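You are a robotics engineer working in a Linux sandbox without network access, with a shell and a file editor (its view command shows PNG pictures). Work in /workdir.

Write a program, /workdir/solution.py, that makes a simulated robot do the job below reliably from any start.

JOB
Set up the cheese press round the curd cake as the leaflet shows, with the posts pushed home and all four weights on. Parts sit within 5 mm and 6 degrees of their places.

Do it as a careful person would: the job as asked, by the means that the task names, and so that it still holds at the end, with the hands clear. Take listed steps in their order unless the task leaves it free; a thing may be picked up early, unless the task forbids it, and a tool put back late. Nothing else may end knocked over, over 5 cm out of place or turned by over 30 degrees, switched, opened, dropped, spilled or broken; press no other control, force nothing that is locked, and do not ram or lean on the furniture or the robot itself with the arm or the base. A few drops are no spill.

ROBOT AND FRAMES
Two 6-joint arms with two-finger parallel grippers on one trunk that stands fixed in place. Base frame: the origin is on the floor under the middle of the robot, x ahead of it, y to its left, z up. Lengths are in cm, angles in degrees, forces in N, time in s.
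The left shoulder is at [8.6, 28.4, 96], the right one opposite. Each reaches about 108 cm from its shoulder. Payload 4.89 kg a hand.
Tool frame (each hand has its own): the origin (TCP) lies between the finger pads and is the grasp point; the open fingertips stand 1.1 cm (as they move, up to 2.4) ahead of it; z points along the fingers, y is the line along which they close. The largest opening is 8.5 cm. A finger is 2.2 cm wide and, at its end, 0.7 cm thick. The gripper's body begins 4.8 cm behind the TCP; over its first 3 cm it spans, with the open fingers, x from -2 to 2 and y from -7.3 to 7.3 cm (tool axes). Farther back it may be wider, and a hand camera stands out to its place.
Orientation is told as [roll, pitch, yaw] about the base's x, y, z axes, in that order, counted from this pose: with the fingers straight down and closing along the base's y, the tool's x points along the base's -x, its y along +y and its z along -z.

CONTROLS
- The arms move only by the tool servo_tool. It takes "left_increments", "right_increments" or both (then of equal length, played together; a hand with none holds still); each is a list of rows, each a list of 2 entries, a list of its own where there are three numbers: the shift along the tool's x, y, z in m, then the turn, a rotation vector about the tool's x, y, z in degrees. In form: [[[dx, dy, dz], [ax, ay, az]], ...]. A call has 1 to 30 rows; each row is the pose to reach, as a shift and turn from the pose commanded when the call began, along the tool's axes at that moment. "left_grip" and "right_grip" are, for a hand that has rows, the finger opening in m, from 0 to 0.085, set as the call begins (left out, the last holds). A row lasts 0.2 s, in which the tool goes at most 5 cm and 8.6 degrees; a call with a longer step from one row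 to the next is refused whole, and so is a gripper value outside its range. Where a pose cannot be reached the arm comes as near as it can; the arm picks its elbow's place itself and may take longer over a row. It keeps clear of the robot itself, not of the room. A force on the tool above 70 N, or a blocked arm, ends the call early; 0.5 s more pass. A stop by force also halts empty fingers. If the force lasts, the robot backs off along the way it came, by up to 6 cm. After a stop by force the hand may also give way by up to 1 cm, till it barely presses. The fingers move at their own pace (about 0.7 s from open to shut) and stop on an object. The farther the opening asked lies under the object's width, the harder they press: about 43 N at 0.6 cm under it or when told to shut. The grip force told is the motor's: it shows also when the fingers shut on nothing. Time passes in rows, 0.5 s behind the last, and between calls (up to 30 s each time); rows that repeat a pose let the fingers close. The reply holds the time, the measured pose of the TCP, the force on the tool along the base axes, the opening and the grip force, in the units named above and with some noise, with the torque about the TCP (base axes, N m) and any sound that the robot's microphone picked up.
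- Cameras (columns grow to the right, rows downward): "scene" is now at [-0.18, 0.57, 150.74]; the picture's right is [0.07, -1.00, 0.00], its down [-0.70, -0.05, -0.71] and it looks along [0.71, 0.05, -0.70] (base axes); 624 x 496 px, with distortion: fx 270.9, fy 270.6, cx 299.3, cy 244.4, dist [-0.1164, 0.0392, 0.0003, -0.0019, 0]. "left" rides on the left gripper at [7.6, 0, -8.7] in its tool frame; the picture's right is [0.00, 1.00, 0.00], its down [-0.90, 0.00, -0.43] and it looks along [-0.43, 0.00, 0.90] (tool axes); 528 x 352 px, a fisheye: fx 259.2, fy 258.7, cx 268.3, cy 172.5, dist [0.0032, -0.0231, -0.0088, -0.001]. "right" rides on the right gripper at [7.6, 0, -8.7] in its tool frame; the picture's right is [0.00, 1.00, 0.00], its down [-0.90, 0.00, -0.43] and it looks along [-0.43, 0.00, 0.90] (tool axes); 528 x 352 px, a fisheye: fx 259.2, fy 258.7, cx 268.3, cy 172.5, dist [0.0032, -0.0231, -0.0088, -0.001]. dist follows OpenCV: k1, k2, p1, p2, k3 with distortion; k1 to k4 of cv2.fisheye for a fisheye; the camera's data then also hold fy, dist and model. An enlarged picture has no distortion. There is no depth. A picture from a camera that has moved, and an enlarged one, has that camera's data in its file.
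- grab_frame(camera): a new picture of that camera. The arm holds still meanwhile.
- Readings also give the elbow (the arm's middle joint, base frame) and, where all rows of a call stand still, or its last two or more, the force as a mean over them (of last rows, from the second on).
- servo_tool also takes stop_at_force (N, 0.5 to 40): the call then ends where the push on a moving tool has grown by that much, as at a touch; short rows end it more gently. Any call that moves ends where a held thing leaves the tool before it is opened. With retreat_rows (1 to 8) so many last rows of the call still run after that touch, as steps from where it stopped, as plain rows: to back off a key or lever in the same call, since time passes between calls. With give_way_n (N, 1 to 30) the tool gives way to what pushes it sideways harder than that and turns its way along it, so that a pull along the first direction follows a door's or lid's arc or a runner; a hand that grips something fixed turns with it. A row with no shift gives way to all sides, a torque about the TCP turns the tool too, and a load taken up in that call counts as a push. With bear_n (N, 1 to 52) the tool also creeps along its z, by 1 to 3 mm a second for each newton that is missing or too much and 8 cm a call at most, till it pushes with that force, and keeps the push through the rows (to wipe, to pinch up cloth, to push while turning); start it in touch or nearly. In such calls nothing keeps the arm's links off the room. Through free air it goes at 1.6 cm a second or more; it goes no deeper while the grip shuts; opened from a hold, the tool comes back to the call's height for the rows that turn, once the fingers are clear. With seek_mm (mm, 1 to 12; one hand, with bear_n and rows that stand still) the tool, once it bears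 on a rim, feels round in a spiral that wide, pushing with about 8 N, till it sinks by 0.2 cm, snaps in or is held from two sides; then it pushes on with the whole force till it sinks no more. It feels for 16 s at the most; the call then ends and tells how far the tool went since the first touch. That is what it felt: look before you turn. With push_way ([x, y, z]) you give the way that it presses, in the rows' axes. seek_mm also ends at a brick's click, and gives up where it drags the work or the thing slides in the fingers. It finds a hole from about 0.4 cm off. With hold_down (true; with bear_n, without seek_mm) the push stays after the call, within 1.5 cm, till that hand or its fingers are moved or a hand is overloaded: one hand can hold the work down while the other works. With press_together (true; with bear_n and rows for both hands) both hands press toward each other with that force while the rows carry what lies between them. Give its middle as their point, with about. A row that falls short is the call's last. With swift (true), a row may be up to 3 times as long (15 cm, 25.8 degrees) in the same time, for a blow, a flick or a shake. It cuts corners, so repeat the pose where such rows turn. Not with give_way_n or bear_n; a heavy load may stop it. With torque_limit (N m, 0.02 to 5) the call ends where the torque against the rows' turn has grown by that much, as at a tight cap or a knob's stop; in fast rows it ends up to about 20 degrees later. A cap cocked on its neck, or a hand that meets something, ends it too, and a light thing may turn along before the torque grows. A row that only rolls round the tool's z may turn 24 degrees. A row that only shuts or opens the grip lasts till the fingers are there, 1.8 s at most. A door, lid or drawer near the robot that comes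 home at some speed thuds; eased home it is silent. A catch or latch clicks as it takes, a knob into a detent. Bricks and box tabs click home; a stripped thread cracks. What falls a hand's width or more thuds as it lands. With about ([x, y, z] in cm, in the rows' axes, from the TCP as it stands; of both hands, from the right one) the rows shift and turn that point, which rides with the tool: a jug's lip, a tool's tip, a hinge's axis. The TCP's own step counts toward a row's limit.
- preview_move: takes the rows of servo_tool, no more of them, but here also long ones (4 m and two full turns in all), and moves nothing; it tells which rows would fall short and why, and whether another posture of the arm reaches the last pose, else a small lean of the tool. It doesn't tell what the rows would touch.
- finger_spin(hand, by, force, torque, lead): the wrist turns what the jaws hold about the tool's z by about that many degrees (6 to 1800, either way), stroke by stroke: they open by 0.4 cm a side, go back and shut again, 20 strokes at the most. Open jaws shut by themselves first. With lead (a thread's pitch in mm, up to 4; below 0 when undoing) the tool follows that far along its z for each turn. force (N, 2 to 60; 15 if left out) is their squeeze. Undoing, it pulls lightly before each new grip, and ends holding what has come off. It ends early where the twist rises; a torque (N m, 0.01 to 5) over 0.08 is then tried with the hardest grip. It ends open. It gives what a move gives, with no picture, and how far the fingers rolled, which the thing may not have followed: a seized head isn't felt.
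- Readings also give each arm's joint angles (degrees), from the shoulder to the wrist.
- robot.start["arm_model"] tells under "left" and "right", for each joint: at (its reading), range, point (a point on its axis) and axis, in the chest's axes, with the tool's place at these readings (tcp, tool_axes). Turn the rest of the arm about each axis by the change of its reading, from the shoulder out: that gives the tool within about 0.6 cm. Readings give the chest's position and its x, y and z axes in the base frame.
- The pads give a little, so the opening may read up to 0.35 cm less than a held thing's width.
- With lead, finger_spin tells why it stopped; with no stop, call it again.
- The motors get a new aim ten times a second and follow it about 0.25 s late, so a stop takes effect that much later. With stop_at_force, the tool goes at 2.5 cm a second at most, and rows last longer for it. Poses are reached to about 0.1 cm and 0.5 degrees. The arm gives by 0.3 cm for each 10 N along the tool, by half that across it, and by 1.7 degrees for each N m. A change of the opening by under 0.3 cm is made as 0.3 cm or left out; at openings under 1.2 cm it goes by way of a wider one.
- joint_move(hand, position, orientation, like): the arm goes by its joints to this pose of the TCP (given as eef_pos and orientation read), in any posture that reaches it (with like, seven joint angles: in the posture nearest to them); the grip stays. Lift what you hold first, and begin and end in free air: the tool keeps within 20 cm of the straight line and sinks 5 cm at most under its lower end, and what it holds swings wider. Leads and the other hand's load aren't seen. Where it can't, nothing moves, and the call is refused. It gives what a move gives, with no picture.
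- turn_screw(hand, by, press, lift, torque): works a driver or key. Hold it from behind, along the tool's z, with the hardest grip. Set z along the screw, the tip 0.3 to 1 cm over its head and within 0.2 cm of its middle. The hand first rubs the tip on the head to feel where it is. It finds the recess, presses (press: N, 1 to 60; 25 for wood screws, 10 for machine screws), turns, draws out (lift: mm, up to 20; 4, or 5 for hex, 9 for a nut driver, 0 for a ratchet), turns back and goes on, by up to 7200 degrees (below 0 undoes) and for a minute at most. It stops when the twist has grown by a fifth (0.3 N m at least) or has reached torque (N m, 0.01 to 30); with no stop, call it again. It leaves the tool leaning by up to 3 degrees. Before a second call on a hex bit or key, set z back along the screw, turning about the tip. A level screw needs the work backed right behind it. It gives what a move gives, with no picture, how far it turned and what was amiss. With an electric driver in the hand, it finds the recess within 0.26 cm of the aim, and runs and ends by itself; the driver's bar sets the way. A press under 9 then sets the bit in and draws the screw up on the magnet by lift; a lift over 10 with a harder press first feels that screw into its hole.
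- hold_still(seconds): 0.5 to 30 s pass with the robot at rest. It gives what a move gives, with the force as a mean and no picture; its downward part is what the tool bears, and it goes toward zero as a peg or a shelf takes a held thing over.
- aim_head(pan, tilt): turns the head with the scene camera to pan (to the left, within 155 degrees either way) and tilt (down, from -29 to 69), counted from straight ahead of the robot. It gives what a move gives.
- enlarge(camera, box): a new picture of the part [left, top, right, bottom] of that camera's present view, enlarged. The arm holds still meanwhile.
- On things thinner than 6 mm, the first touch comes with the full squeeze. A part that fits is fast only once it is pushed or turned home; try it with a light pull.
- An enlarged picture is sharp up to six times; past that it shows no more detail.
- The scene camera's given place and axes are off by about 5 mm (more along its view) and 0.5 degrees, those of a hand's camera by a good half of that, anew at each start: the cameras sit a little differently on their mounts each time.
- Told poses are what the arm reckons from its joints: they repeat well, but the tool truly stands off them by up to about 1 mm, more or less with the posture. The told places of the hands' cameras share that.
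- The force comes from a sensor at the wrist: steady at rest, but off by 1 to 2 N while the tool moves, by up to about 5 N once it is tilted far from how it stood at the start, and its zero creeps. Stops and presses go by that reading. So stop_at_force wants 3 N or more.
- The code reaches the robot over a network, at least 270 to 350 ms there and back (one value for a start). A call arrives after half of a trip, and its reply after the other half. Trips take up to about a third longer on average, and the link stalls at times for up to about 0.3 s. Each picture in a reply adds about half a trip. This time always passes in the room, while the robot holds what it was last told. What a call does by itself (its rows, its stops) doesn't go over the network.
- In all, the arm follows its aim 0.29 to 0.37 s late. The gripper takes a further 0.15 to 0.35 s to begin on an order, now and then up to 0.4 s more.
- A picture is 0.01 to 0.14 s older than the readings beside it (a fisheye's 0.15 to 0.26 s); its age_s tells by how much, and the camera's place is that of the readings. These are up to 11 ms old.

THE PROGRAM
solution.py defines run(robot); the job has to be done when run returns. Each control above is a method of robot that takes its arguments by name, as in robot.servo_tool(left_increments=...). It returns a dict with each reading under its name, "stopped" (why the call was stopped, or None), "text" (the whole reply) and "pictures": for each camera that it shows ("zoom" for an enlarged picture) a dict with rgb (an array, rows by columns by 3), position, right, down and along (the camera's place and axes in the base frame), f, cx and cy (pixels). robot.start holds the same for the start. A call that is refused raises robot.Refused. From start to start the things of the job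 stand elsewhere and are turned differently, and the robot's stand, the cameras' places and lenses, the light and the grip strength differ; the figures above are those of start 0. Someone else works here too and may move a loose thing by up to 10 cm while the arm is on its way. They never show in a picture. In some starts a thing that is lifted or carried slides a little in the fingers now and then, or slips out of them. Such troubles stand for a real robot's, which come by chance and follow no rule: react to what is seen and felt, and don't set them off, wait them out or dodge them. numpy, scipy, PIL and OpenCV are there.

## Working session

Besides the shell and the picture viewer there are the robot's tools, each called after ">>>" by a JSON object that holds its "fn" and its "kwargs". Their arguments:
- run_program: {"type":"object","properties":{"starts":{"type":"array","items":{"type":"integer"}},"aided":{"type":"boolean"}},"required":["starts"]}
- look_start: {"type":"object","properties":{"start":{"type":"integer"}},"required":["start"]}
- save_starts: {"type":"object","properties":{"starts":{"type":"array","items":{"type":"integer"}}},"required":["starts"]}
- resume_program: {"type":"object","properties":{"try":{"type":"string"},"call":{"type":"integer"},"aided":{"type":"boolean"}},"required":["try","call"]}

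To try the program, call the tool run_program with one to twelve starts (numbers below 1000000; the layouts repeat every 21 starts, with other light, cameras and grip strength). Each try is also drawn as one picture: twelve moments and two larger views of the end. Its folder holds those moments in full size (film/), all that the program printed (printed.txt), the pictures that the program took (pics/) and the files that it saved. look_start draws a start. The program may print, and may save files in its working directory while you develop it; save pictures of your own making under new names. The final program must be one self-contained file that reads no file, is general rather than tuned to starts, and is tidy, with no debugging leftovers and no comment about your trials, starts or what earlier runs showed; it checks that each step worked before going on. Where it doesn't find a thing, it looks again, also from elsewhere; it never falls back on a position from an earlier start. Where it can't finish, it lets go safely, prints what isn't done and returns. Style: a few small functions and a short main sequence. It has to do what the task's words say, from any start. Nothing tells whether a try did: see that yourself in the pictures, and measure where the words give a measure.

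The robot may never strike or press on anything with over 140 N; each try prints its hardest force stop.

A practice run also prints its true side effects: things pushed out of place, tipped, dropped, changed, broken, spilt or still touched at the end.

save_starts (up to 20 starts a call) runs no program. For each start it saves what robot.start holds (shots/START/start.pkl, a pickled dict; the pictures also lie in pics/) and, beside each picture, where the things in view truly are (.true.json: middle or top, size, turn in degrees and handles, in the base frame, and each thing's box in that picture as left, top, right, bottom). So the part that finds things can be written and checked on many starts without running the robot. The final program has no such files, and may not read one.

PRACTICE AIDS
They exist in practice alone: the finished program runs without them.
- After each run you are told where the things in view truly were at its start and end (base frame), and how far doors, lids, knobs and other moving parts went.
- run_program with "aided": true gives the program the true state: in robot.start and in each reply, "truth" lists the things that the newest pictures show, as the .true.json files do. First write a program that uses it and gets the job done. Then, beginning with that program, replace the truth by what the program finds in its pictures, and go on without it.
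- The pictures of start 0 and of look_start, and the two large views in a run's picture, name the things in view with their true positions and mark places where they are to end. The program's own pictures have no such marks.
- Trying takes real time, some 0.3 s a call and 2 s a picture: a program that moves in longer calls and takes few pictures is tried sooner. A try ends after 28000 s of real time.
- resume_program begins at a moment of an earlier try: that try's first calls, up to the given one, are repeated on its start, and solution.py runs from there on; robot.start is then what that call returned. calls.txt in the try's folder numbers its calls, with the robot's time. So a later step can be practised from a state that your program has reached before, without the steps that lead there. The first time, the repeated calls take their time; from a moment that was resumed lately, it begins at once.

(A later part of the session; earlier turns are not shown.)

View /workdir/pics/m.png

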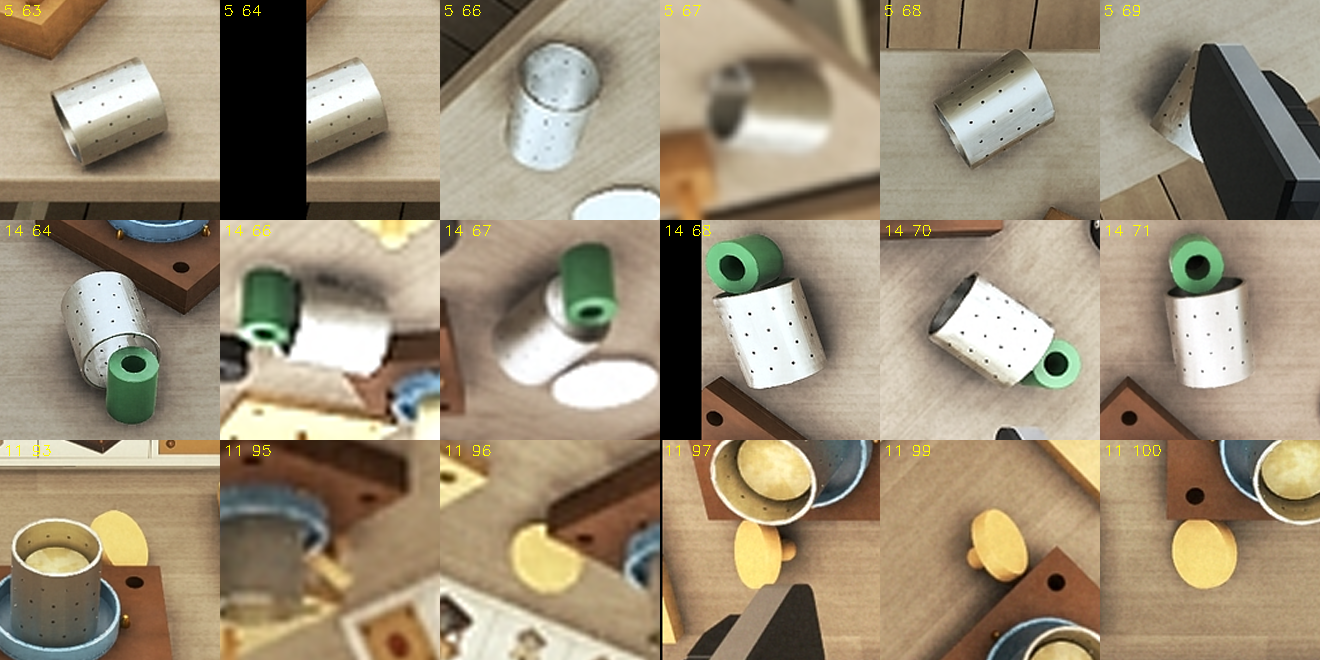

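```bash
cd /workdir; ls; ls src dev; wc -l src/*.py; cat src/1_parts.py src/2_*.py
```

```text
__pycache__
bak
dev
pics
runs
shots
solution.py
src
start0
truth.py
dev:
armchk.py
build.sh
cal.pkl
chk.py
col.py
colours.pkl
crop.py
curdtab.py
dettest.py
dims.py
dims2.py
dims3.py
drop.py
e1.py
e2.py
e3.py
e4.py
e5.py
e6.py
e7.py
fall.sh
first.py
ftest.py
fviz.py
grips.py
harness.py
lg.sh
lib.py
mkdrop.sh
mont.py
mtest.py
mtest2.py
ortho.py
plantest.py
ptest.py
resume.py
show.py
stest.py
sum.sh
t1.py
t2.py
t3.py
t4.py
t5.py
t6.py
t7.py
viz.py
x0.py
x1.py
x2.py
x3.py
x4.py
x5.py
x6.py
x7.py

src:
1_parts.py
2_view.py
3_find.py
4_arm.py
5_plan.py
6_rig.py
7_bench.py
8_job.py
  206 src/1_parts.py
  158 src/2_view.py
  201 src/3_find.py
   87 src/4_arm.py
  150 src/5_plan.py
  169 src/6_rig.py
  207 src/7_bench.py
  252 src/8_job.py
 1430 total
"""Sets up the cheese press as its leaflet shows. Lengths are in cm, angles in degrees."""
import itertools

import cv2
import numpy as np
from scipy.sparse.csgraph import dijkstra
from scipy.spatial.transform import Rotation

UP = np.array([0.0, 0.0, 1.0])


class Trouble(Exception):
    """A step did not go as planned."""


# ---------------------------------------------------------------- poses

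def pose(position, rotation=np.eye(3)):
    """A 4 x 4 pose; several positions or rotations give a stack of them."""
    T = np.zeros(np.broadcast_shapes(np.shape(position)[:-1], rotation.shape[:-2]) + (4, 4))
    T[..., :3, :3], T[..., :3, 3], T[..., 3, 3] = rotation, position, 1
    return T


def turn(axes, angles):
    return Rotation.from_euler(axes, angles, degrees=True).as_matrix()


def apply(T, points):
    return np.asarray(points) @ T[:3, :3].T + T[:3, 3]


def shifted(T, shift):
    return pose(T[..., :3, 3] + shift, T[..., :3, :3])


def heading(T):
    return np.degrees(np.arctan2(T[1, 0], T[0, 0]))


def lean(T):
    return np.degrees(np.arccos(np.clip(T[2, 2], -1, 1)))


def wrap(angle, period=360.0):
    return (angle + period / 2) % period - period / 2


def unit(v):
    return v / (np.linalg.norm(v, axis=-1, keepdims=True) + 1e-12)


def circle(radius, z, count=48, centre=(0, 0)):
    a = np.linspace(0, 2 * np.pi, count, endpoint=False)
    return np.c_[centre[0] + radius * np.cos(a), centre[1] + radius * np.sin(a), np.full(count, z)]


# ---------------------------------------------------------------- the parts

class Shape:
    """A turned profile of (radius, height) corners and/or a plate with four holes.

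    The origin lies under the middle. The profile runs outward, up and back inward.
    """
    CELL, FAR = 0.025, 9.0

    def __init__(self, colour, profile=(), plate=None, holes=None, studs=()):
        self.colour, self.plate, self.studs = colour, plate, studs
        self.profile = np.array(profile, float).reshape(-1, 2)
        self.holes = [(i * holes[0], j * holes[1]) for i in (-1, 1) for j in (-1, 1)] if holes else []
        self.bore = holes[2] if holes else 0
        self.radius, self.height = self.profile.max(0) if profile else (0, plate[2])
        self.extent = np.hypot(*plate[:2]) if plate else self.radius
        if profile:
            size = np.array([self.height + 2 * self.FAR, self.radius + self.FAR]) / self.CELL
            solid = np.zeros(size.astype(int), np.uint8)
            cv2.fillPoly(solid, [np.round((self.profile + [0, self.FAR]) / self.CELL).astype(np.int32)], 1)
            outside, inside = (cv2.distanceTransform(m, cv2.DIST_L2, 0) for m in (1 - solid, solid))
            self.field = (outside - inside) * self.CELL

    def distance(self, points):
        """Signed distance of points (own frame) from the surface, up to FAR."""
        distance = np.full(points.shape[:-1], self.FAR)
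        if len(self.profile):
            row = np.clip((points[..., 2] + self.FAR) / self.CELL + 0.5, 0, len(self.field) - 1)
            col = np.minimum(np.hypot(points[..., 0], points[..., 1]) / self.CELL + 0.5, self.field.shape[1] - 1)
            distance = self.field[row.astype(int), col.astype(int)]
        if self.plate:
            half = np.array(self.plate) * [1, 1, 0.5]
            beyond = np.abs(points - half * UP) - half
            box = np.linalg.norm(np.maximum(beyond, 0), axis=-1) + np.minimum(beyond.max(-1), 0)
            distance = np.minimum(distance, box)
        for stud in self.studs:
            distance = np.minimum(distance, np.linalg.norm(points - stud, axis=-1) - 0.65)
        return distance

    def skin(self):
        """Points spread over the outside."""
        if self.plate:
            x, y, z = self.plate
            faces = itertools.product(np.linspace(-x, x, 9), np.linspace(-y, y, 8), [0, z])
            return np.vstack([list(faces), circle(self.radius, self.height, 4)])
        heights = np.linspace(0, self.height, int(self.height / 2) + 2)
        return np.vstack([circle(self.radius, z, int(4 + 3 * self.radius)) for z in heights] + [[0, 0, 0]])

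    def edges(self, eye):
        """Points and tangents of the outlines and creases that face the eye (own frame)."""
        found = []

        def line(a, b):
            count = int(np.clip(np.linalg.norm(b - a) / 0.35, 2, 30))
            steps = (np.arange(count)[:, None] + 0.5) / count
            found.append((a + steps * (b - a), np.tile(unit(b - a), (count, 1))))

        sides = np.roll(self.profile, -1, 0) - self.profile
        normals = unit(np.c_[sides[:, 1], -sides[:, 0]])
        for k, (r, z) in enumerate(self.profile):
            if r == 0:
                continue
            points = circle(r, z, 64 if r > 1.5 else 24)
            out = unit(points * [1, 1, 0])
            faces = [((n[0] * out + n[1] * UP) * (eye - points)).sum(1) > 0 for n in (normals[k - 1], normals[k])]
            crease = normals[k - 1] @ normals[k] < 0.6
            keep = (faces[0] != faces[1]) | (faces[0] & crease)
            found.append((points[keep], np.cross(UP, out)[keep]))
            if normals[k, 0] > 0.2 and np.linalg.norm(sides[k]) > 0.5:
                cosine = (r - normals[k, 1] / normals[k, 0] * (eye[2] - z)) / np.hypot(*eye[:2])
                for sign in (-1, 1) if abs(cosine) < 1 else ():
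                    a = np.arctan2(eye[1], eye[0]) + sign * np.arccos(cosine)
                    line(*[np.array([p[0] * np.cos(a), p[0] * np.sin(a), p[1]])
                           for p in (self.profile[k], self.profile[k] + sides[k])])
        if self.plate:
            corners = np.array([[1, 1, 1], [-1, 1, 1], [-1, -1, 1], [1, -1, 1]]) * self.plate
            for a, b in zip(corners, np.roll(corners, -1, 0)):
                line(a, b)
            for hole in self.holes:
                points = circle(self.bore, self.plate[2], 24, hole)
                found.append((points, np.cross(UP, unit(points - points.mean(0)))))
        return np.vstack([f[0] for f in found]), np.vstack([f[1] for f in found])


def tube(bore, radius, height):
    return [(bore, 0), (radius, 0), (radius, height), (bore, height)]


SHAPES = {
    "base": Shape("brown", plate=(8.8, 7.2, 3.2), holes=(6.6, 5.1, 0.72), studs=circle(5.5, 3.5, 4)),
    "pan": Shape("blue", [(0, 0), (5, 0), (5, 1.97), (4.7, 1.97), (4.7, 0.35), (2.93, 0.35), (2.8, 0.7), (0, 0.7)]),
    "curd": Shape("cream", [(0, 0), (2.45, 0), (2.8, 0.45), (2.8, 4.55), (2.45, 5), (0, 5)]),
    "mould": Shape("dark", tube(3.07, 3.36, 7.5)),
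    "follower": Shape("yellow", [(0, 0), (2.75, 0), (2.95, 0.2), (2.95, 1.2), (0.89, 1.2),
                                 (0.89, 3.3), (0.7, 3.6), (0, 3.6)]),
    "block": Shape("green", tube(0.98, 1.99, 5)),
    "post": Shape("amber", [(0, 0), (0.53, 0), (0.7, 0.3), (0.7, 18.4), (0.35, 19.2), (0, 19.2)]),
    "board": Shape("yellow", [(0, 1), (0.6, 1), (0.6, 11.5), (0.38, 12.2), (0, 12.2)],
                   plate=(8.8, 7.2, 1.6), holes=(6.6, 5.1, 0.77)),
    "large weight": Shape("dark", tube(0.72, 2.79, 2.73)),
    "small weight": Shape("red", tube(0.72, 2.29, 2.09)),
    "rack": Shape("orange", plate=(5.5, 5.5, 4.5), holes=(3.0, 3.0, 0.8)),
    "leaflet": Shape("white", plate=(15.3, 21.5, 0.1)),
    "saucer": Shape("white", [(0, 0), (3.5, 0), (5.2, 0.7), (0, 0.7)]),
}
REVERSIBLE = ("curd", "mould", "block", "large weight", "small weight")


class Part:
    def __init__(self, kind, T):
        self.kind, self.shape, self.T = kind, SHAPES[kind], T
        self.squash = np.eye(4)

    @property
    def at(self):
        return self.T[:3, 3]

    @property
    def middle(self):
        return self.point(z=self.shape.height / 2)

    @property
    def lies(self):
        return 65 < lean(self.T) < 115

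    @property
    def stands(self):
        return lean(self.T) < 9

    @property
    def end_for_end(self):
        return self.T @ pose(self.shape.height * UP, turn("x", 180))

    def point(self, x=0.0, y=0.0, z=0.0):
        return apply(self.T, [x, y, z])

    def ends_either_way(self):
        """Gives a lying part whose ends are alike each of them for a foot in turn; any other stays as it is."""
        yield self
        if self.lies and self.kind in REVERSIBLE:
            self.T = self.end_for_end
            yield self

    def skin(self):
        return apply(self.T, self.shape.skin())

    def distance(self, points):
        return self.shape.distance(apply(np.linalg.inv(self.T @ self.squash), points))


# ---------------------------------------------------------------- pictures and model fitting

class View:
    """A picture with its camera. `mount` is the camera's shared correction: turn (rad), shift."""

    def __init__(self, picture, mount, robot_balls):
        self.data, self.mount, self.robot_balls = picture, mount, robot_balls
        self.rgb = np.asarray(picture["rgb"])
        self.told = pose(picture["position"], Rotation.from_matrix(
            np.c_[picture["right"], picture["down"], picture["along"]]).as_matrix())

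    @property
    def T(self):
        return self.told @ pose(self.mount[3:], Rotation.from_rotvec(self.mount[:3]).as_matrix())

    @property
    def eye(self):
        return self.T[:3, 3]

    def project(self, points):
        c = self.data
        x, y, z = np.moveaxis(apply(np.linalg.inv(self.T), points), -1, 0)
        if c.get("model") == "fisheye":
            r = np.hypot(x, y) + 1e-9
            t = np.minimum(np.arctan2(r, z), 1.3)
            gain = t * np.polyval([*c["dist"][::-1], 1], t * t) / r
            x, y = x * gain, y * gain
        else:
            x, y = x / np.maximum(z, 1e-3), y / np.maximum(z, 1e-3)
            if c.get("model") == "radial":
                k1, k2, p1, p2, k3 = c["dist"]
                r2 = x * x + y * y
                gain = np.polyval([k3, k2, k1, 1], r2)
                x, y = (x * gain + 2 * p1 * x * y + p2 * (r2 + 2 * x * x),
                        y * gain + 2 * p2 * x * y + p1 * (r2 + 2 * y * y))
        return np.stack([c["f"] * x + c["cx"], c.get("fy", c["f"]) * y + c["cy"]], -1)

    def covers(self, uv):
        height, width = self.rgb.shape[:2]
        inside = ((uv > 2) & (uv < [width - 3, height - 3])).all(-1)
        if self.data.get("model") == "fisheye":
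            inside &= np.hypot(uv[..., 0] - self.data["cx"], uv[..., 1] - self.data["cy"]) < 0.95 * self.data["f"]
        return inside

    def pixels_per_cm(self, point):
        return np.linalg.norm(self.project(point + 0.1 * self.T[:3, 1]) - self.project(point)) * 10

    def sees(self, points, parts):
        """Which points are in the picture and hidden neither by the robot nor by these parts."""
        seen = self.covers(self.project(points))
        way, span = unit(self.eye - points), np.linalg.norm(self.eye - points, axis=1)
        centres, radii = self.robot_balls[:, :3] - self.eye, self.robot_balls[:, 3]
        along = -way @ centres.T
        off2 = (centres ** 2).sum(1) - along ** 2
        seen &= ~((off2 < radii ** 2) & (along > radii) & (along - radii < span[:, None])).any(1)
        for part in parts:
            size = np.hypot(part.shape.extent, part.shape.height / 2)
            to_middle = part.middle - points
            mid = (to_middle * way).sum(1)
            near = seen & (mid > -size) & ((to_middle ** 2).sum(1) - mid ** 2 < size ** 2)
            steps = np.clip(mid[near, None] + np.arange(-size, size, 0.15), 0.1, span[near, None])
            rays = points[near, None] + steps[..., None] * way[near, None]
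            seen[near] = (part.distance(rays) > -0.06).all(1)
        return seen

    def outline(self, part, others=()):
        """The part's visible edge points, their tangents and their normals in the picture."""
        T = part.T @ part.squash
        points, tangents = part.shape.edges(apply(np.linalg.inv(T), self.eye))
        points, tangents = apply(T, points), tangents @ T[:3, :3].T
        seen = self.sees(points, {part, *others})
        points, tangents = points[seen], tangents[seen]
        along = unit(self.project(points + 0.05 * tangents) - self.project(points))
        return points, along[:, ::-1] * [1, -1]


def sample(image, uv):
    flat = uv.reshape(-1, uv.shape[-2], 2).astype(np.float32)
    values = cv2.remap(image, flat, None, cv2.INTER_LINEAR, borderMode=cv2.BORDER_REPLICATE)
    return values.reshape(uv.shape[:-1] + image.shape[2:])


def edge_offsets(view, points, normals, reach):
    """How far (px) along each normal the likeliest edge within reach (cm) lies, and its weight."""
    scale = view.pixels_per_cm(points.mean(0))
    half = max(2.0, reach * scale)
    blur = max(0.7, 0.025 * scale)
    image = cv2.GaussianBlur(np.log(view.rgb.astype(np.float32) + 25), (0, 0), blur)
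    steps = np.linspace(-half - 1, half + 1, 41)
    lines = view.project(points)[:, None] + steps[:, None] * normals[:, None]
    profile = sum(sample(image, lines + side * blur * normals[:, None, ::-1] * [1, -1]) for side in (-1.5, 0, 1.5)) / 3
    slope = np.linalg.norm(np.gradient(profile, steps, axis=1), axis=2) * blur
    before, here, after = slope[:, :-2], slope[:, 1:-1], slope[:, 2:]
    strength = here / (here + 0.08) * ((here >= before) & (here > after))
    best = np.argmax(strength * np.exp(-(steps[1:-1] / half) ** 2), axis=1)
    a, b, c, weight = (v[np.arange(len(best)), best] for v in (before, here, after, strength))
    offset = steps[best + 1] + (steps[1] - steps[0]) * 0.5 * (a - c) / np.minimum(a - 2 * b + c, -1e-9)
    return offset, weight * (b > 0.025), scale


def edge_equations(view, part, others, reach):
    """Weighted linear equations for small moves of the part and of the camera's mount."""
    points, normals = view.outline(part, others)
    if len(points) < 8:
        return None
    offset, weight, scale = edge_offsets(view, points, normals, reach)
    uv = view.project(points)
    gain = np.stack([((view.project(points + 0.01 * e) - uv) * normals).sum(1) for e in np.eye(3)], 1) * 100
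    for_part = np.c_[np.cross(points - part.middle, gain), gain]
    local, local_gain = apply(np.linalg.inv(view.T), points), gain @ view.T[:3, :3]
    for_mount = -np.c_[np.cross(local, local_gain), local_gain]
    noise = np.hypot(0.5, 0.3 * reach * scale)
    return for_part / noise, for_mount / noise, offset / noise, weight


def fit(freedoms, views, others=(), reaches=(0.5, 0.3, 0.2, 0.12, 0.12), mounts=(), play=0.4):
    """Moves parts, and the given camera mounts, until their edges lie on those in the views.

    freedoms maps each part to how far it may go: (lean, turn, shift along the table, up); play is the mounts'.
    """
    parts = list(freedoms)
    spread = np.concatenate(
        [[*np.radians([tip, tip, spin * bool(part.shape.plate or part.lies)]), shift, shift, up]
         for part, (tip, spin, shift, up) in freedoms.items()] + [[play / 50] * 3 + [play] * 3] * len(mounts))
    moved = np.zeros(len(spread))
    for reach in reaches:
        rows, offsets, weights = [np.zeros((0, len(spread)))], [[]], [[]]
        for view, (k, part) in itertools.product(views, enumerate(parts)):
            equations = edge_equations(view, part, [*parts, *others], reach)
            if equations:
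                block = np.zeros((len(equations[2]), len(spread)))
                block[:, 6 * k:6 * k + 6] = equations[0]
                for m, mount in enumerate(mounts, len(parts)):
                    block[:, 6 * m:6 * m + 6] = equations[1] * (mount is view.mount)
                rows.append(block * spread), offsets.append(equations[2]), weights.append(equations[3])
        A, b, w = np.vstack(rows), np.concatenate(offsets), np.concatenate(weights)
        step = np.zeros(len(spread))
        for _ in range(6):
            Aw = A.T * (0.3 * w / (1 + (A @ step - b) ** 2))
            step = np.linalg.solve(Aw @ A + np.eye(len(spread)), Aw @ b - moved)
        moved += step
        moves = (step * spread).reshape(-1, 6)
        for part, move in zip(parts, moves):
            middle = part.middle
            part.T = pose(middle + move[3:], Rotation.from_rotvec(move[:3]).as_matrix()) @ shifted(part.T, -middle)
        for mount, move in zip(mounts, moves[len(parts):]):
            mount += move


def support(view, part, others=(), reach=0.1):
    """The share of the part's visible edges that the picture bears out, and how many are visible."""
    points, normals = view.outline(part, others)
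    if len(points) < 8:
        return 0.0, 0
    offset, weight, scale = edge_offsets(view, points, normals, 2 * reach)
    return np.mean((weight > 0) & (np.abs(offset) < max(1.0, reach * scale))), len(points)
```

```bash
cd /workdir; cat src/3_find.py src/4_arm.py
```

```text
# ---------------------------------------------------------------- finding things

# Bounds of log red/green, log green/blue and log brightness, against the table top's.
COLOURS = {"brown": ((0.15, 0.0, -1.3), (0.55, 0.35, -0.2)), "orange": ((0.08, 0.15, -0.8), (0.5, 0.6, 0.3)),
           "yellow": ((-0.16, 0.04, -0.1), (0.2, 0.55, 0.7)), "cream": ((-0.22, -0.2, 0.18), (0.03, 0.35, 0.9)),
           "white": ((-0.32, -0.32, 0.0), (-0.02, -0.04, 1.0)), "blue": ((-0.8, -0.6, -0.6), (-0.15, -0.17, 0.6)),
           "green": ((-1.0, -0.02, -1.2), (-0.28, 0.55, 0.3)), "red": ((0.3, -0.45, -1.3), (2.2, 0.12, 0.2)),
           "dark": ((-0.22, -0.32, -2.5), (0.14, 0.15, -0.3)), "amber": ((-0.1, 0.15, -0.8), (0.5, 0.7, 0.7))}
WORK_AREA = np.array([[54, -72], [114, 72]])


def grid(area, step, height):
    x, y = np.meshgrid(*(np.arange(low, high, step) for low, high in np.transpose(area)))
    return np.c_[x.ravel(), y.ravel(), np.full(x.size, height)]


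def passes_for(colour, other):
    typical, (low, high) = np.mean(COLOURS[colour], axis=0), COLOURS[other]
    return (typical >= low).all() and (typical <= high).all()


def colour_match(view, colour, table, known):
    """1 where the picture has this colour, else 0; a little where a known thing shows."""
    image = np.log(cv2.GaussianBlur(view.rgb, (0, 0), 0.8) + 8.0) @ [[1, 0, 1 / 3], [-1, 1, 1 / 3], [0, -1, 1 / 3]]
    spots = grid(WORK_AREA + [[8, 14], [-10, -14]], 2.0, table)
    image -= np.median(sample(image, view.project(spots[view.sees(spots, ())])), axis=0)
    match = cv2.inRange(image, *COLOURS[colour]).astype(np.float32) / 255
    for part in known:
        outline = view.project(part.skin())
        if view.covers(outline).any():
            cv2.fillConvexPoly(match, cv2.convexHull(np.clip(outline, -3000, 3000).astype(np.int32)), 0.15)
    return match


def standing(kind):
    """How a thing may stand, at the origin."""
    if kind == "leaflet":
        return [pose(13 * UP, turn("yz", [-58, yaw])) for yaw in range(-20, 21, 2)]
    return [pose([0, 0, 0], turn("z", yaw)) for yaw in (range(0, 180, 4) if SHAPES[kind].plate else [0])]


def lying(kind, yaws=None):
    """How a thing may lie on its side, at the origin."""
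    shape = SHAPES[kind]
    yaws = yaws or (range(0, 180, 4) if kind == "post" else range(0, 180, 12) if kind in REVERSIBLE else ())
    return [pose(shape.radius * UP, turn("yz", [90, yaw])) @ pose(-shape.height / 2 * UP) for yaw in yaws]


def colour_at(view, match, points):
    uv = view.project(points)
    return sample(match, uv) * view.covers(uv)


def colour_fill(view, match, shape, poses):
    """How much more of the colour lies within the outline than round it, for each of the poses."""
    skin = shape.skin()
    spokes = skin - skin.mean(0)
    inner, outer = (colour_at(view, match, points @ poses[:, :3, :3].swapaxes(1, 2) + poses[:, None, :3, 3]).mean(1)
                    for points in (skin - 0.2 * spokes, skin + unit(spokes) * (1 + shape.extent / 8)))
    return inner - 0.5 * outer


def colour_guesses(view, match, kind, rests, level):
    """The few spots at this level on which the thing's colour suggests that it rests."""
    shape = SHAPES[kind]
    spots = grid(WORK_AREA + [[0, 0], [12 * (kind == "leaflet"), 0]], 0.6 + shape.extent / 15, level)
    uv = view.project(spots + apply(rests[0], shape.height / 2 * UP))
    spots = spots[view.covers(uv) & (sample(cv2.dilate(match, np.ones((15, 15))), uv) > 0.5)]
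    rests = rests[::8 if shape.plate else 2]
    scores = np.max([colour_fill(view, match, shape, shifted(T, spots)) for T in rests], axis=0) if len(spots) else [0]
    guesses = []
    while len(guesses) < (4 if shape.plate else 10) and max(scores) > max(0.18, 0.4 * guesses[0][0] if guesses else 0):
        guesses.append((scores.max(), spots[scores.argmax()]))
        scores[np.linalg.norm(spots - guesses[-1][1], axis=1) < 1 + shape.extent] = 0
    return [spot for _, spot in guesses]


def snap(view, kind, poses, known, span):
    """Of these poses, each shifted along the table by up to span, the one that meets most edges, with its score."""
    scale = view.pixels_per_cm(poses[0][:3, 3])
    blur, step = max(0.8, 0.06 * scale), 0.25 + span / 40
    image = cv2.GaussianBlur(np.log(view.rgb.astype(np.float32) + 25), (0, 0), blur)
    down, right = np.gradient(image * blur, axis=(0, 1))
    slopes = [np.linalg.norm(np.cos(a) * right + np.sin(a) * down, axis=2) for a in np.arange(8) * np.pi / 8]
    square = np.ones((2 * int(step * scale / 2) + 1,) * 2, np.uint8)
    edges = np.array([cv2.dilate(s / (s + 0.06), square) - across / (across + 0.06)
                      for s, across in zip(slopes, slopes[4:] + slopes[:4])])
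    shifts, best = grid([[-span, -span], [span, span]], step, 0), (-np.inf, poses[0])
    for T in poses:
        points, normals = view.outline(Part(kind, T), known)
        points, normals = points[::len(points) // 90 + 1], normals[::len(points) // 90 + 1]
        uv = view.project(shifts[:, None] + points)
        inside = view.covers(uv)
        col, row = np.moveaxis(np.round(uv * inside[..., None]).astype(int), -1, 0)
        way = np.round(np.arctan2(normals[:, 1], normals[:, 0]) * 8 / np.pi).astype(int) % 8
        scores = (edges[way, row, col] * inside).sum(1) / (len(points) + 10)
        best = max(best, (scores.max(), shifted(T, shifts[scores.argmax()])), key=lambda pair: pair[0])
    return best


def evidence(part, views, known, reach=0.15):
    """The share of the part's edges that the views bear out; less where little of it shows."""
    shares, counts = np.transpose([support(view, part, known, reach) for view in views])
    return shares @ counts / (counts.sum() + 15)


def refuted(part, views, known):
    """Whether the part should show plainly in the views, but does not."""
    shares, counts = np.transpose([support(view, part, known, 0.15) for view in views])
    return counts.sum() > 25 and shares @ counts < 0.53 * counts.sum()


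def overlaps(part, others):
    return any(other.distance(part.skin()).min() < -0.5 or np.linalg.norm(other.middle - part.middle) < 1
               for other in others)


def colour_share(part, views, table, known):
    """How well the part's colour fills its outline, in the view that shows this best."""
    fills = [colour_fill(view, colour_match(view, part.shape.colour, table, known), part.shape, part.T[None])
             for view in views if view.sees(part.middle[None], known)[0]]
    return np.max(fills, initial=0)


def correct_ends(part, views, known, margin=0.0):
    """Turns a fallen post end for end if its taper fits the views better that way. Returns whether it did."""
    if part.kind != "post" or part.stands:
        return False
    known = [other for other in known if other is not part]
    other_way = Part(part.kind, part.end_for_end)
    fit({other_way: (1, 3, 0.3, 0.05)}, views, known, (0.3, 0.2, 0.12, 0.12))
    better = evidence(other_way, views, known, 0.1) > evidence(part, views, known, 0.1) + margin
    part.T = other_way.T if better else part.T
    return better


def find(kind, views, table, known, ways):
    """The thing of this kind, other than the known ones, that rests on the table in one of these ways, or None."""
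    best, found, shape, slant = 0.55, None, SHAPES[kind], 5 * (kind in ("curd", "leaflet"))
    for view, rests in itertools.product(views, filter(None, (way(kind) for way in ways))):
        match = colour_match(view, shape.colour, table, known)
        guesses = [snap(view, kind, [shifted(T, spot) for T in rests], known, 2 + shape.extent / 6)
                   for spot in colour_guesses(view, match, kind, rests, table)]
        for _, T in sorted(guesses, key=lambda guess: -guess[0])[:3]:
            part = Part(kind, T)
            fit({part: (slant, 5, 0.5, 0.2 + slant / 20)}, views, known, (0.6, 0.4, 0.3, 0.2))
            share = evidence(part, views, known)
            if share > best and colour_fill(view, match, shape, part.T[None])[0] > 0.2 and not overlaps(part, known):
                best, found = share, part
            if best > 0.88:
                return found
    return found


def colour_cloud(views, matches, table, known):
    """The points close to the known things on whose colour the views agree best."""
    points = np.array([grid(WORK_AREA, 1.1, table + height) for height in np.arange(0.7, 22, 1.1)])
    hits = np.array([colour_at(view, match, points) > 0.5 for view, match in zip(views, matches)])
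    gaps = np.min([part.distance(points) for part in known if part.kind != "leaflet"], axis=0)
    keep = (hits.sum(0) > 1) & (gaps > 0.5) & (gaps < 7)
    points, hits = points[keep], hits[:, keep]
    seen = np.array([view.sees(points, known) for view in views])
    shares = (hits & seen).sum(0) / (seen.sum(0) + 1)
    return points[shares > max(0.3, 0.75 * shares.max(initial=0))]


def colour_poses(views, matches, shape, cloud, table):
    """Poses that the colour fills well: the best of many random ones through the cloud, improved by trial."""
    rng, skin = np.random.default_rng(len(cloud)), shape.skin()
    middle, size = skin.mean(0), max(shape.extent, shape.height / 2)

    def scores(poses):
        sunk = np.maximum(table - 0.3 - poses[:, 2, 3] - (poses[:, 2, :3] @ skin.T).min(1), 0)
        return sum(colour_fill(view, match, shape, poses) for view, match in zip(views, matches)) - sunk

    count = int(1500 * size)
    angles = rng.uniform([0, -30, 0], [360, 125, 360], (count, 3)).clip(0)
    poses = pose(rng.choice(cloud, count), turn("ZYZ", angles)) @ pose(-0.2 * middle - 0.8 * rng.choice(skin, count))
    poses = poses[np.argsort(-scores(poses))[:30]]
    for spread in (1.2, 1.0, 0.7, 0.5, 0.3, 0.2):
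        steps = np.vstack([np.zeros(6), rng.normal(0, spread, (39, 6))])
        trials = poses[:, None] @ pose(middle + steps[:, :3], turn("xyz", steps[:, 3:] * 50 / size)) @ pose(-middle)
        poses = trials[np.arange(30), scores(trials.reshape(-1, 4, 4)).reshape(30, 40).argmax(1)]
    return poses[np.argsort(-scores(poses))[::2]]


def find_fallen(kind, views, table, known):
    """The thing of this kind that leans on a known one or lies on top of it, in whatever pose, or None."""
    best, found, shape = 0.7, None, SHAPES[kind]
    alike = [part for part in known if part.kind == "leaflet" or passes_for(part.shape.colour, shape.colour)]
    matches = [colour_match(view, shape.colour, table, alike) for view in views]
    cloud = colour_cloud(views, matches, table, known)
    for T in colour_poses(views, matches, shape, cloud, table) if len(cloud) else ():
        part = Part(kind, T)
        fit({part: (10, 10, 1, 1)}, views, known, (1.0, 0.7, 0.5, 0.3, 0.2, 0.15))
        share = evidence(part, views, known)
        if share > best and not overlaps(part, known) and colour_share(part, views, table, alike) > 0.3:
            best, found = share, part
        if best > 0.92:
            break
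    return found

# ---------------------------------------------------------------- the arms

FINGERS_DOWN = np.diag([-1.0, 1.0, -1.0])


def attitude(azimuth, tilt):
    """Fingers tilted from straight down toward the azimuth, with the camera on the upper side."""
    return turn("ZY", [azimuth, -tilt]) @ FINGERS_DOWN @ turn("z", 180)


def fingertip(gap):
    """How far the fingertips stand ahead of the TCP."""
    return np.interp(gap, [1.4, 3.0, 5.6, 7.0, 8.5], [2.43, 2.38, 2.08, 1.7, 1.1])


def hand_balls(gap):
    """Balls (x, y, z, radius) that fill the gripper and its camera, in the tool frame."""
    y, z = gap / 2, fingertip(gap)
    half = [(0.72, y + 0.36, z - 0.38, 0.4), (0, y + 0.36, z - 0.38, 0.4), (0.45, y + 0.7, z - 1.2, 0.7),
            (0.3, y + 0.82, z - 2.2, 0.85), (0.3, y + 0.82, z - 3.2, 0.85), (0, 1, -6.8, 2), (0, 2.2, -8.8, 2)]
    half += list(np.linspace((1, y + 1.1, z - 4.5, 0.9), (1.1, 1.4, -8.2, 0.9), 4)[:3])
    half += list(np.linspace((0.7, y + 2.5, z - 5.2, 1.1), (0.7, 5.7 + 0.1 * gap, -8.4, 1.2), 4))
    balls = [np.multiply(b, [i, j, 1, 1]) for b in half for i in ((-1, 1) if b[0] else (1,)) for j in (-1, 1)]
    balls += [(*p, 1.4) for p in circle(2.6, -11.7, 8)]
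    return np.array(balls + [(0, 0, -14.3, 4), (-4.3, 0, -9.8, 1.9), (-4.3, 0, -11.2, 1.9),
                             (8.1, 0, -10.3, 2.3), (5.3, 0, -11.6, 1)])


def between(A, B, shares):
    """Poses on the straight way from A to B."""
    shares = np.asarray(shares, float)[:, None]
    twist = Rotation.from_matrix(A[:3, :3].T @ B[:3, :3]).as_rotvec()
    return pose(A[:3, 3] + shares * (B[:3, 3] - A[:3, 3]), A[:3, :3] @ Rotation.from_rotvec(shares * twist).as_matrix())


def separation(A, B):
    """Distance and angle between two poses."""
    return np.linalg.norm(B[:3, 3] - A[:3, 3]), np.degrees(Rotation.from_matrix(A[:3, :3].T @ B[:3, :3]).magnitude())


class Linkage:
    """An arm's geometry, in the posture with the elbow up."""

    def __init__(self, model, chest):
        points, across = np.array(model["point"]), np.array(model["axis"][1])
        self.origin = chest + points[0]
        self.sides = (points - points[0]) @ across
        flat = points - self.sides[:, None] * across
        self.upper, self.fore = np.linalg.norm(np.diff(flat[2:5], axis=0), axis=1)
        self.wrist = abs((points[6] - points[5]) @ model["axis"][5])
        self.tool = abs((np.array(model["tcp"]) - points[5]) @ np.array(model["tool_axes"])[2])
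        self.roll_limit = model["range"][6][1]

    def solve(self, poses):
        """For tool poses: the spare reach (below 0: not reached), the last joint's angle, and balls round the links.

        Each ball has two radii: that which shows in pictures, and a padded one that must be kept free.
        """
        x, z = poses[:, :3, 0], poses[:, :3, 2]
        hand = poses[:, :3, 3] - self.tool * z - self.origin
        span = np.maximum(np.hypot(hand[:, 0], hand[:, 1]), 20)
        a = np.arctan2(hand[:, 1], hand[:, 0]) - np.arcsin(self.sides[5] / span)
        ahead, across = np.c_[np.cos(a), np.sin(a), 0 * a], np.c_[-np.sin(a), np.cos(a), 0 * a]
        axis = unit(np.cross(z, across))
        wrist = hand - self.wrist * axis - self.sides[5] * across
        length = np.linalg.norm(wrist, axis=1)
        opening = np.arccos(np.clip((self.upper ** 2 + length ** 2 - self.fore ** 2) / (2 * self.upper * length), -1, 1))
        rise = (np.arcsin(wrist[:, 2] / length) + opening)[:, None]
        elbow = self.upper * (np.cos(rise) * ahead + np.sin(rise) * UP)
        roll = np.degrees(np.arctan2((np.cross(-axis, x) * z).sum(1), -(axis * x).sum(1)))
        fine = ((np.abs(roll) < self.roll_limit - 3) & (np.abs((z * across).sum(1)) < 0.9) & (length > 30)
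                & ((axis * ahead).sum(1) > -0.2))
        spare = np.where(fine, self.upper + self.fore - 0.3 - length, -1)
        shoulder, offset, joint = self.sides[1] * across, self.sides[3] * across, hand - self.wrist * axis
        links = [(shoulder, elbow + shoulder, 7, 5.8, 6.5), (elbow + shoulder, elbow, 3, 6.2, 6.5),
                 (elbow + offset, wrist + offset, 14, 4.4, 6.5), (wrist - 2 * offset, joint, 6, 4.4, 4.7),
                 (joint - 2.5 * axis, hand, 6, 4.4, 4.7), (hand - 2.5 * z, hand + 7 * z, 5, 4.3, 4.6)]
        centres = np.concatenate([np.linspace(p, q, n, axis=1) for p, q, n, _, _ in links], 1) + self.origin
        return spare, roll, centres, np.vstack([[radii] * n for _, _, n, *radii in links])

    def balls(self, poses, carried, padded):
        """Centres and radii of the links' balls and of balls that ride on the tool."""
        centres, radii = self.solve(poses)[2:]
        riding = carried[:, :3] @ poses[:, :3, :3].transpose(0, 2, 1) + poses[:, None, :3, 3]
        return np.concatenate([centres, riding], 1), np.r_[radii[:, int(padded)], carried[:, 3]]
```

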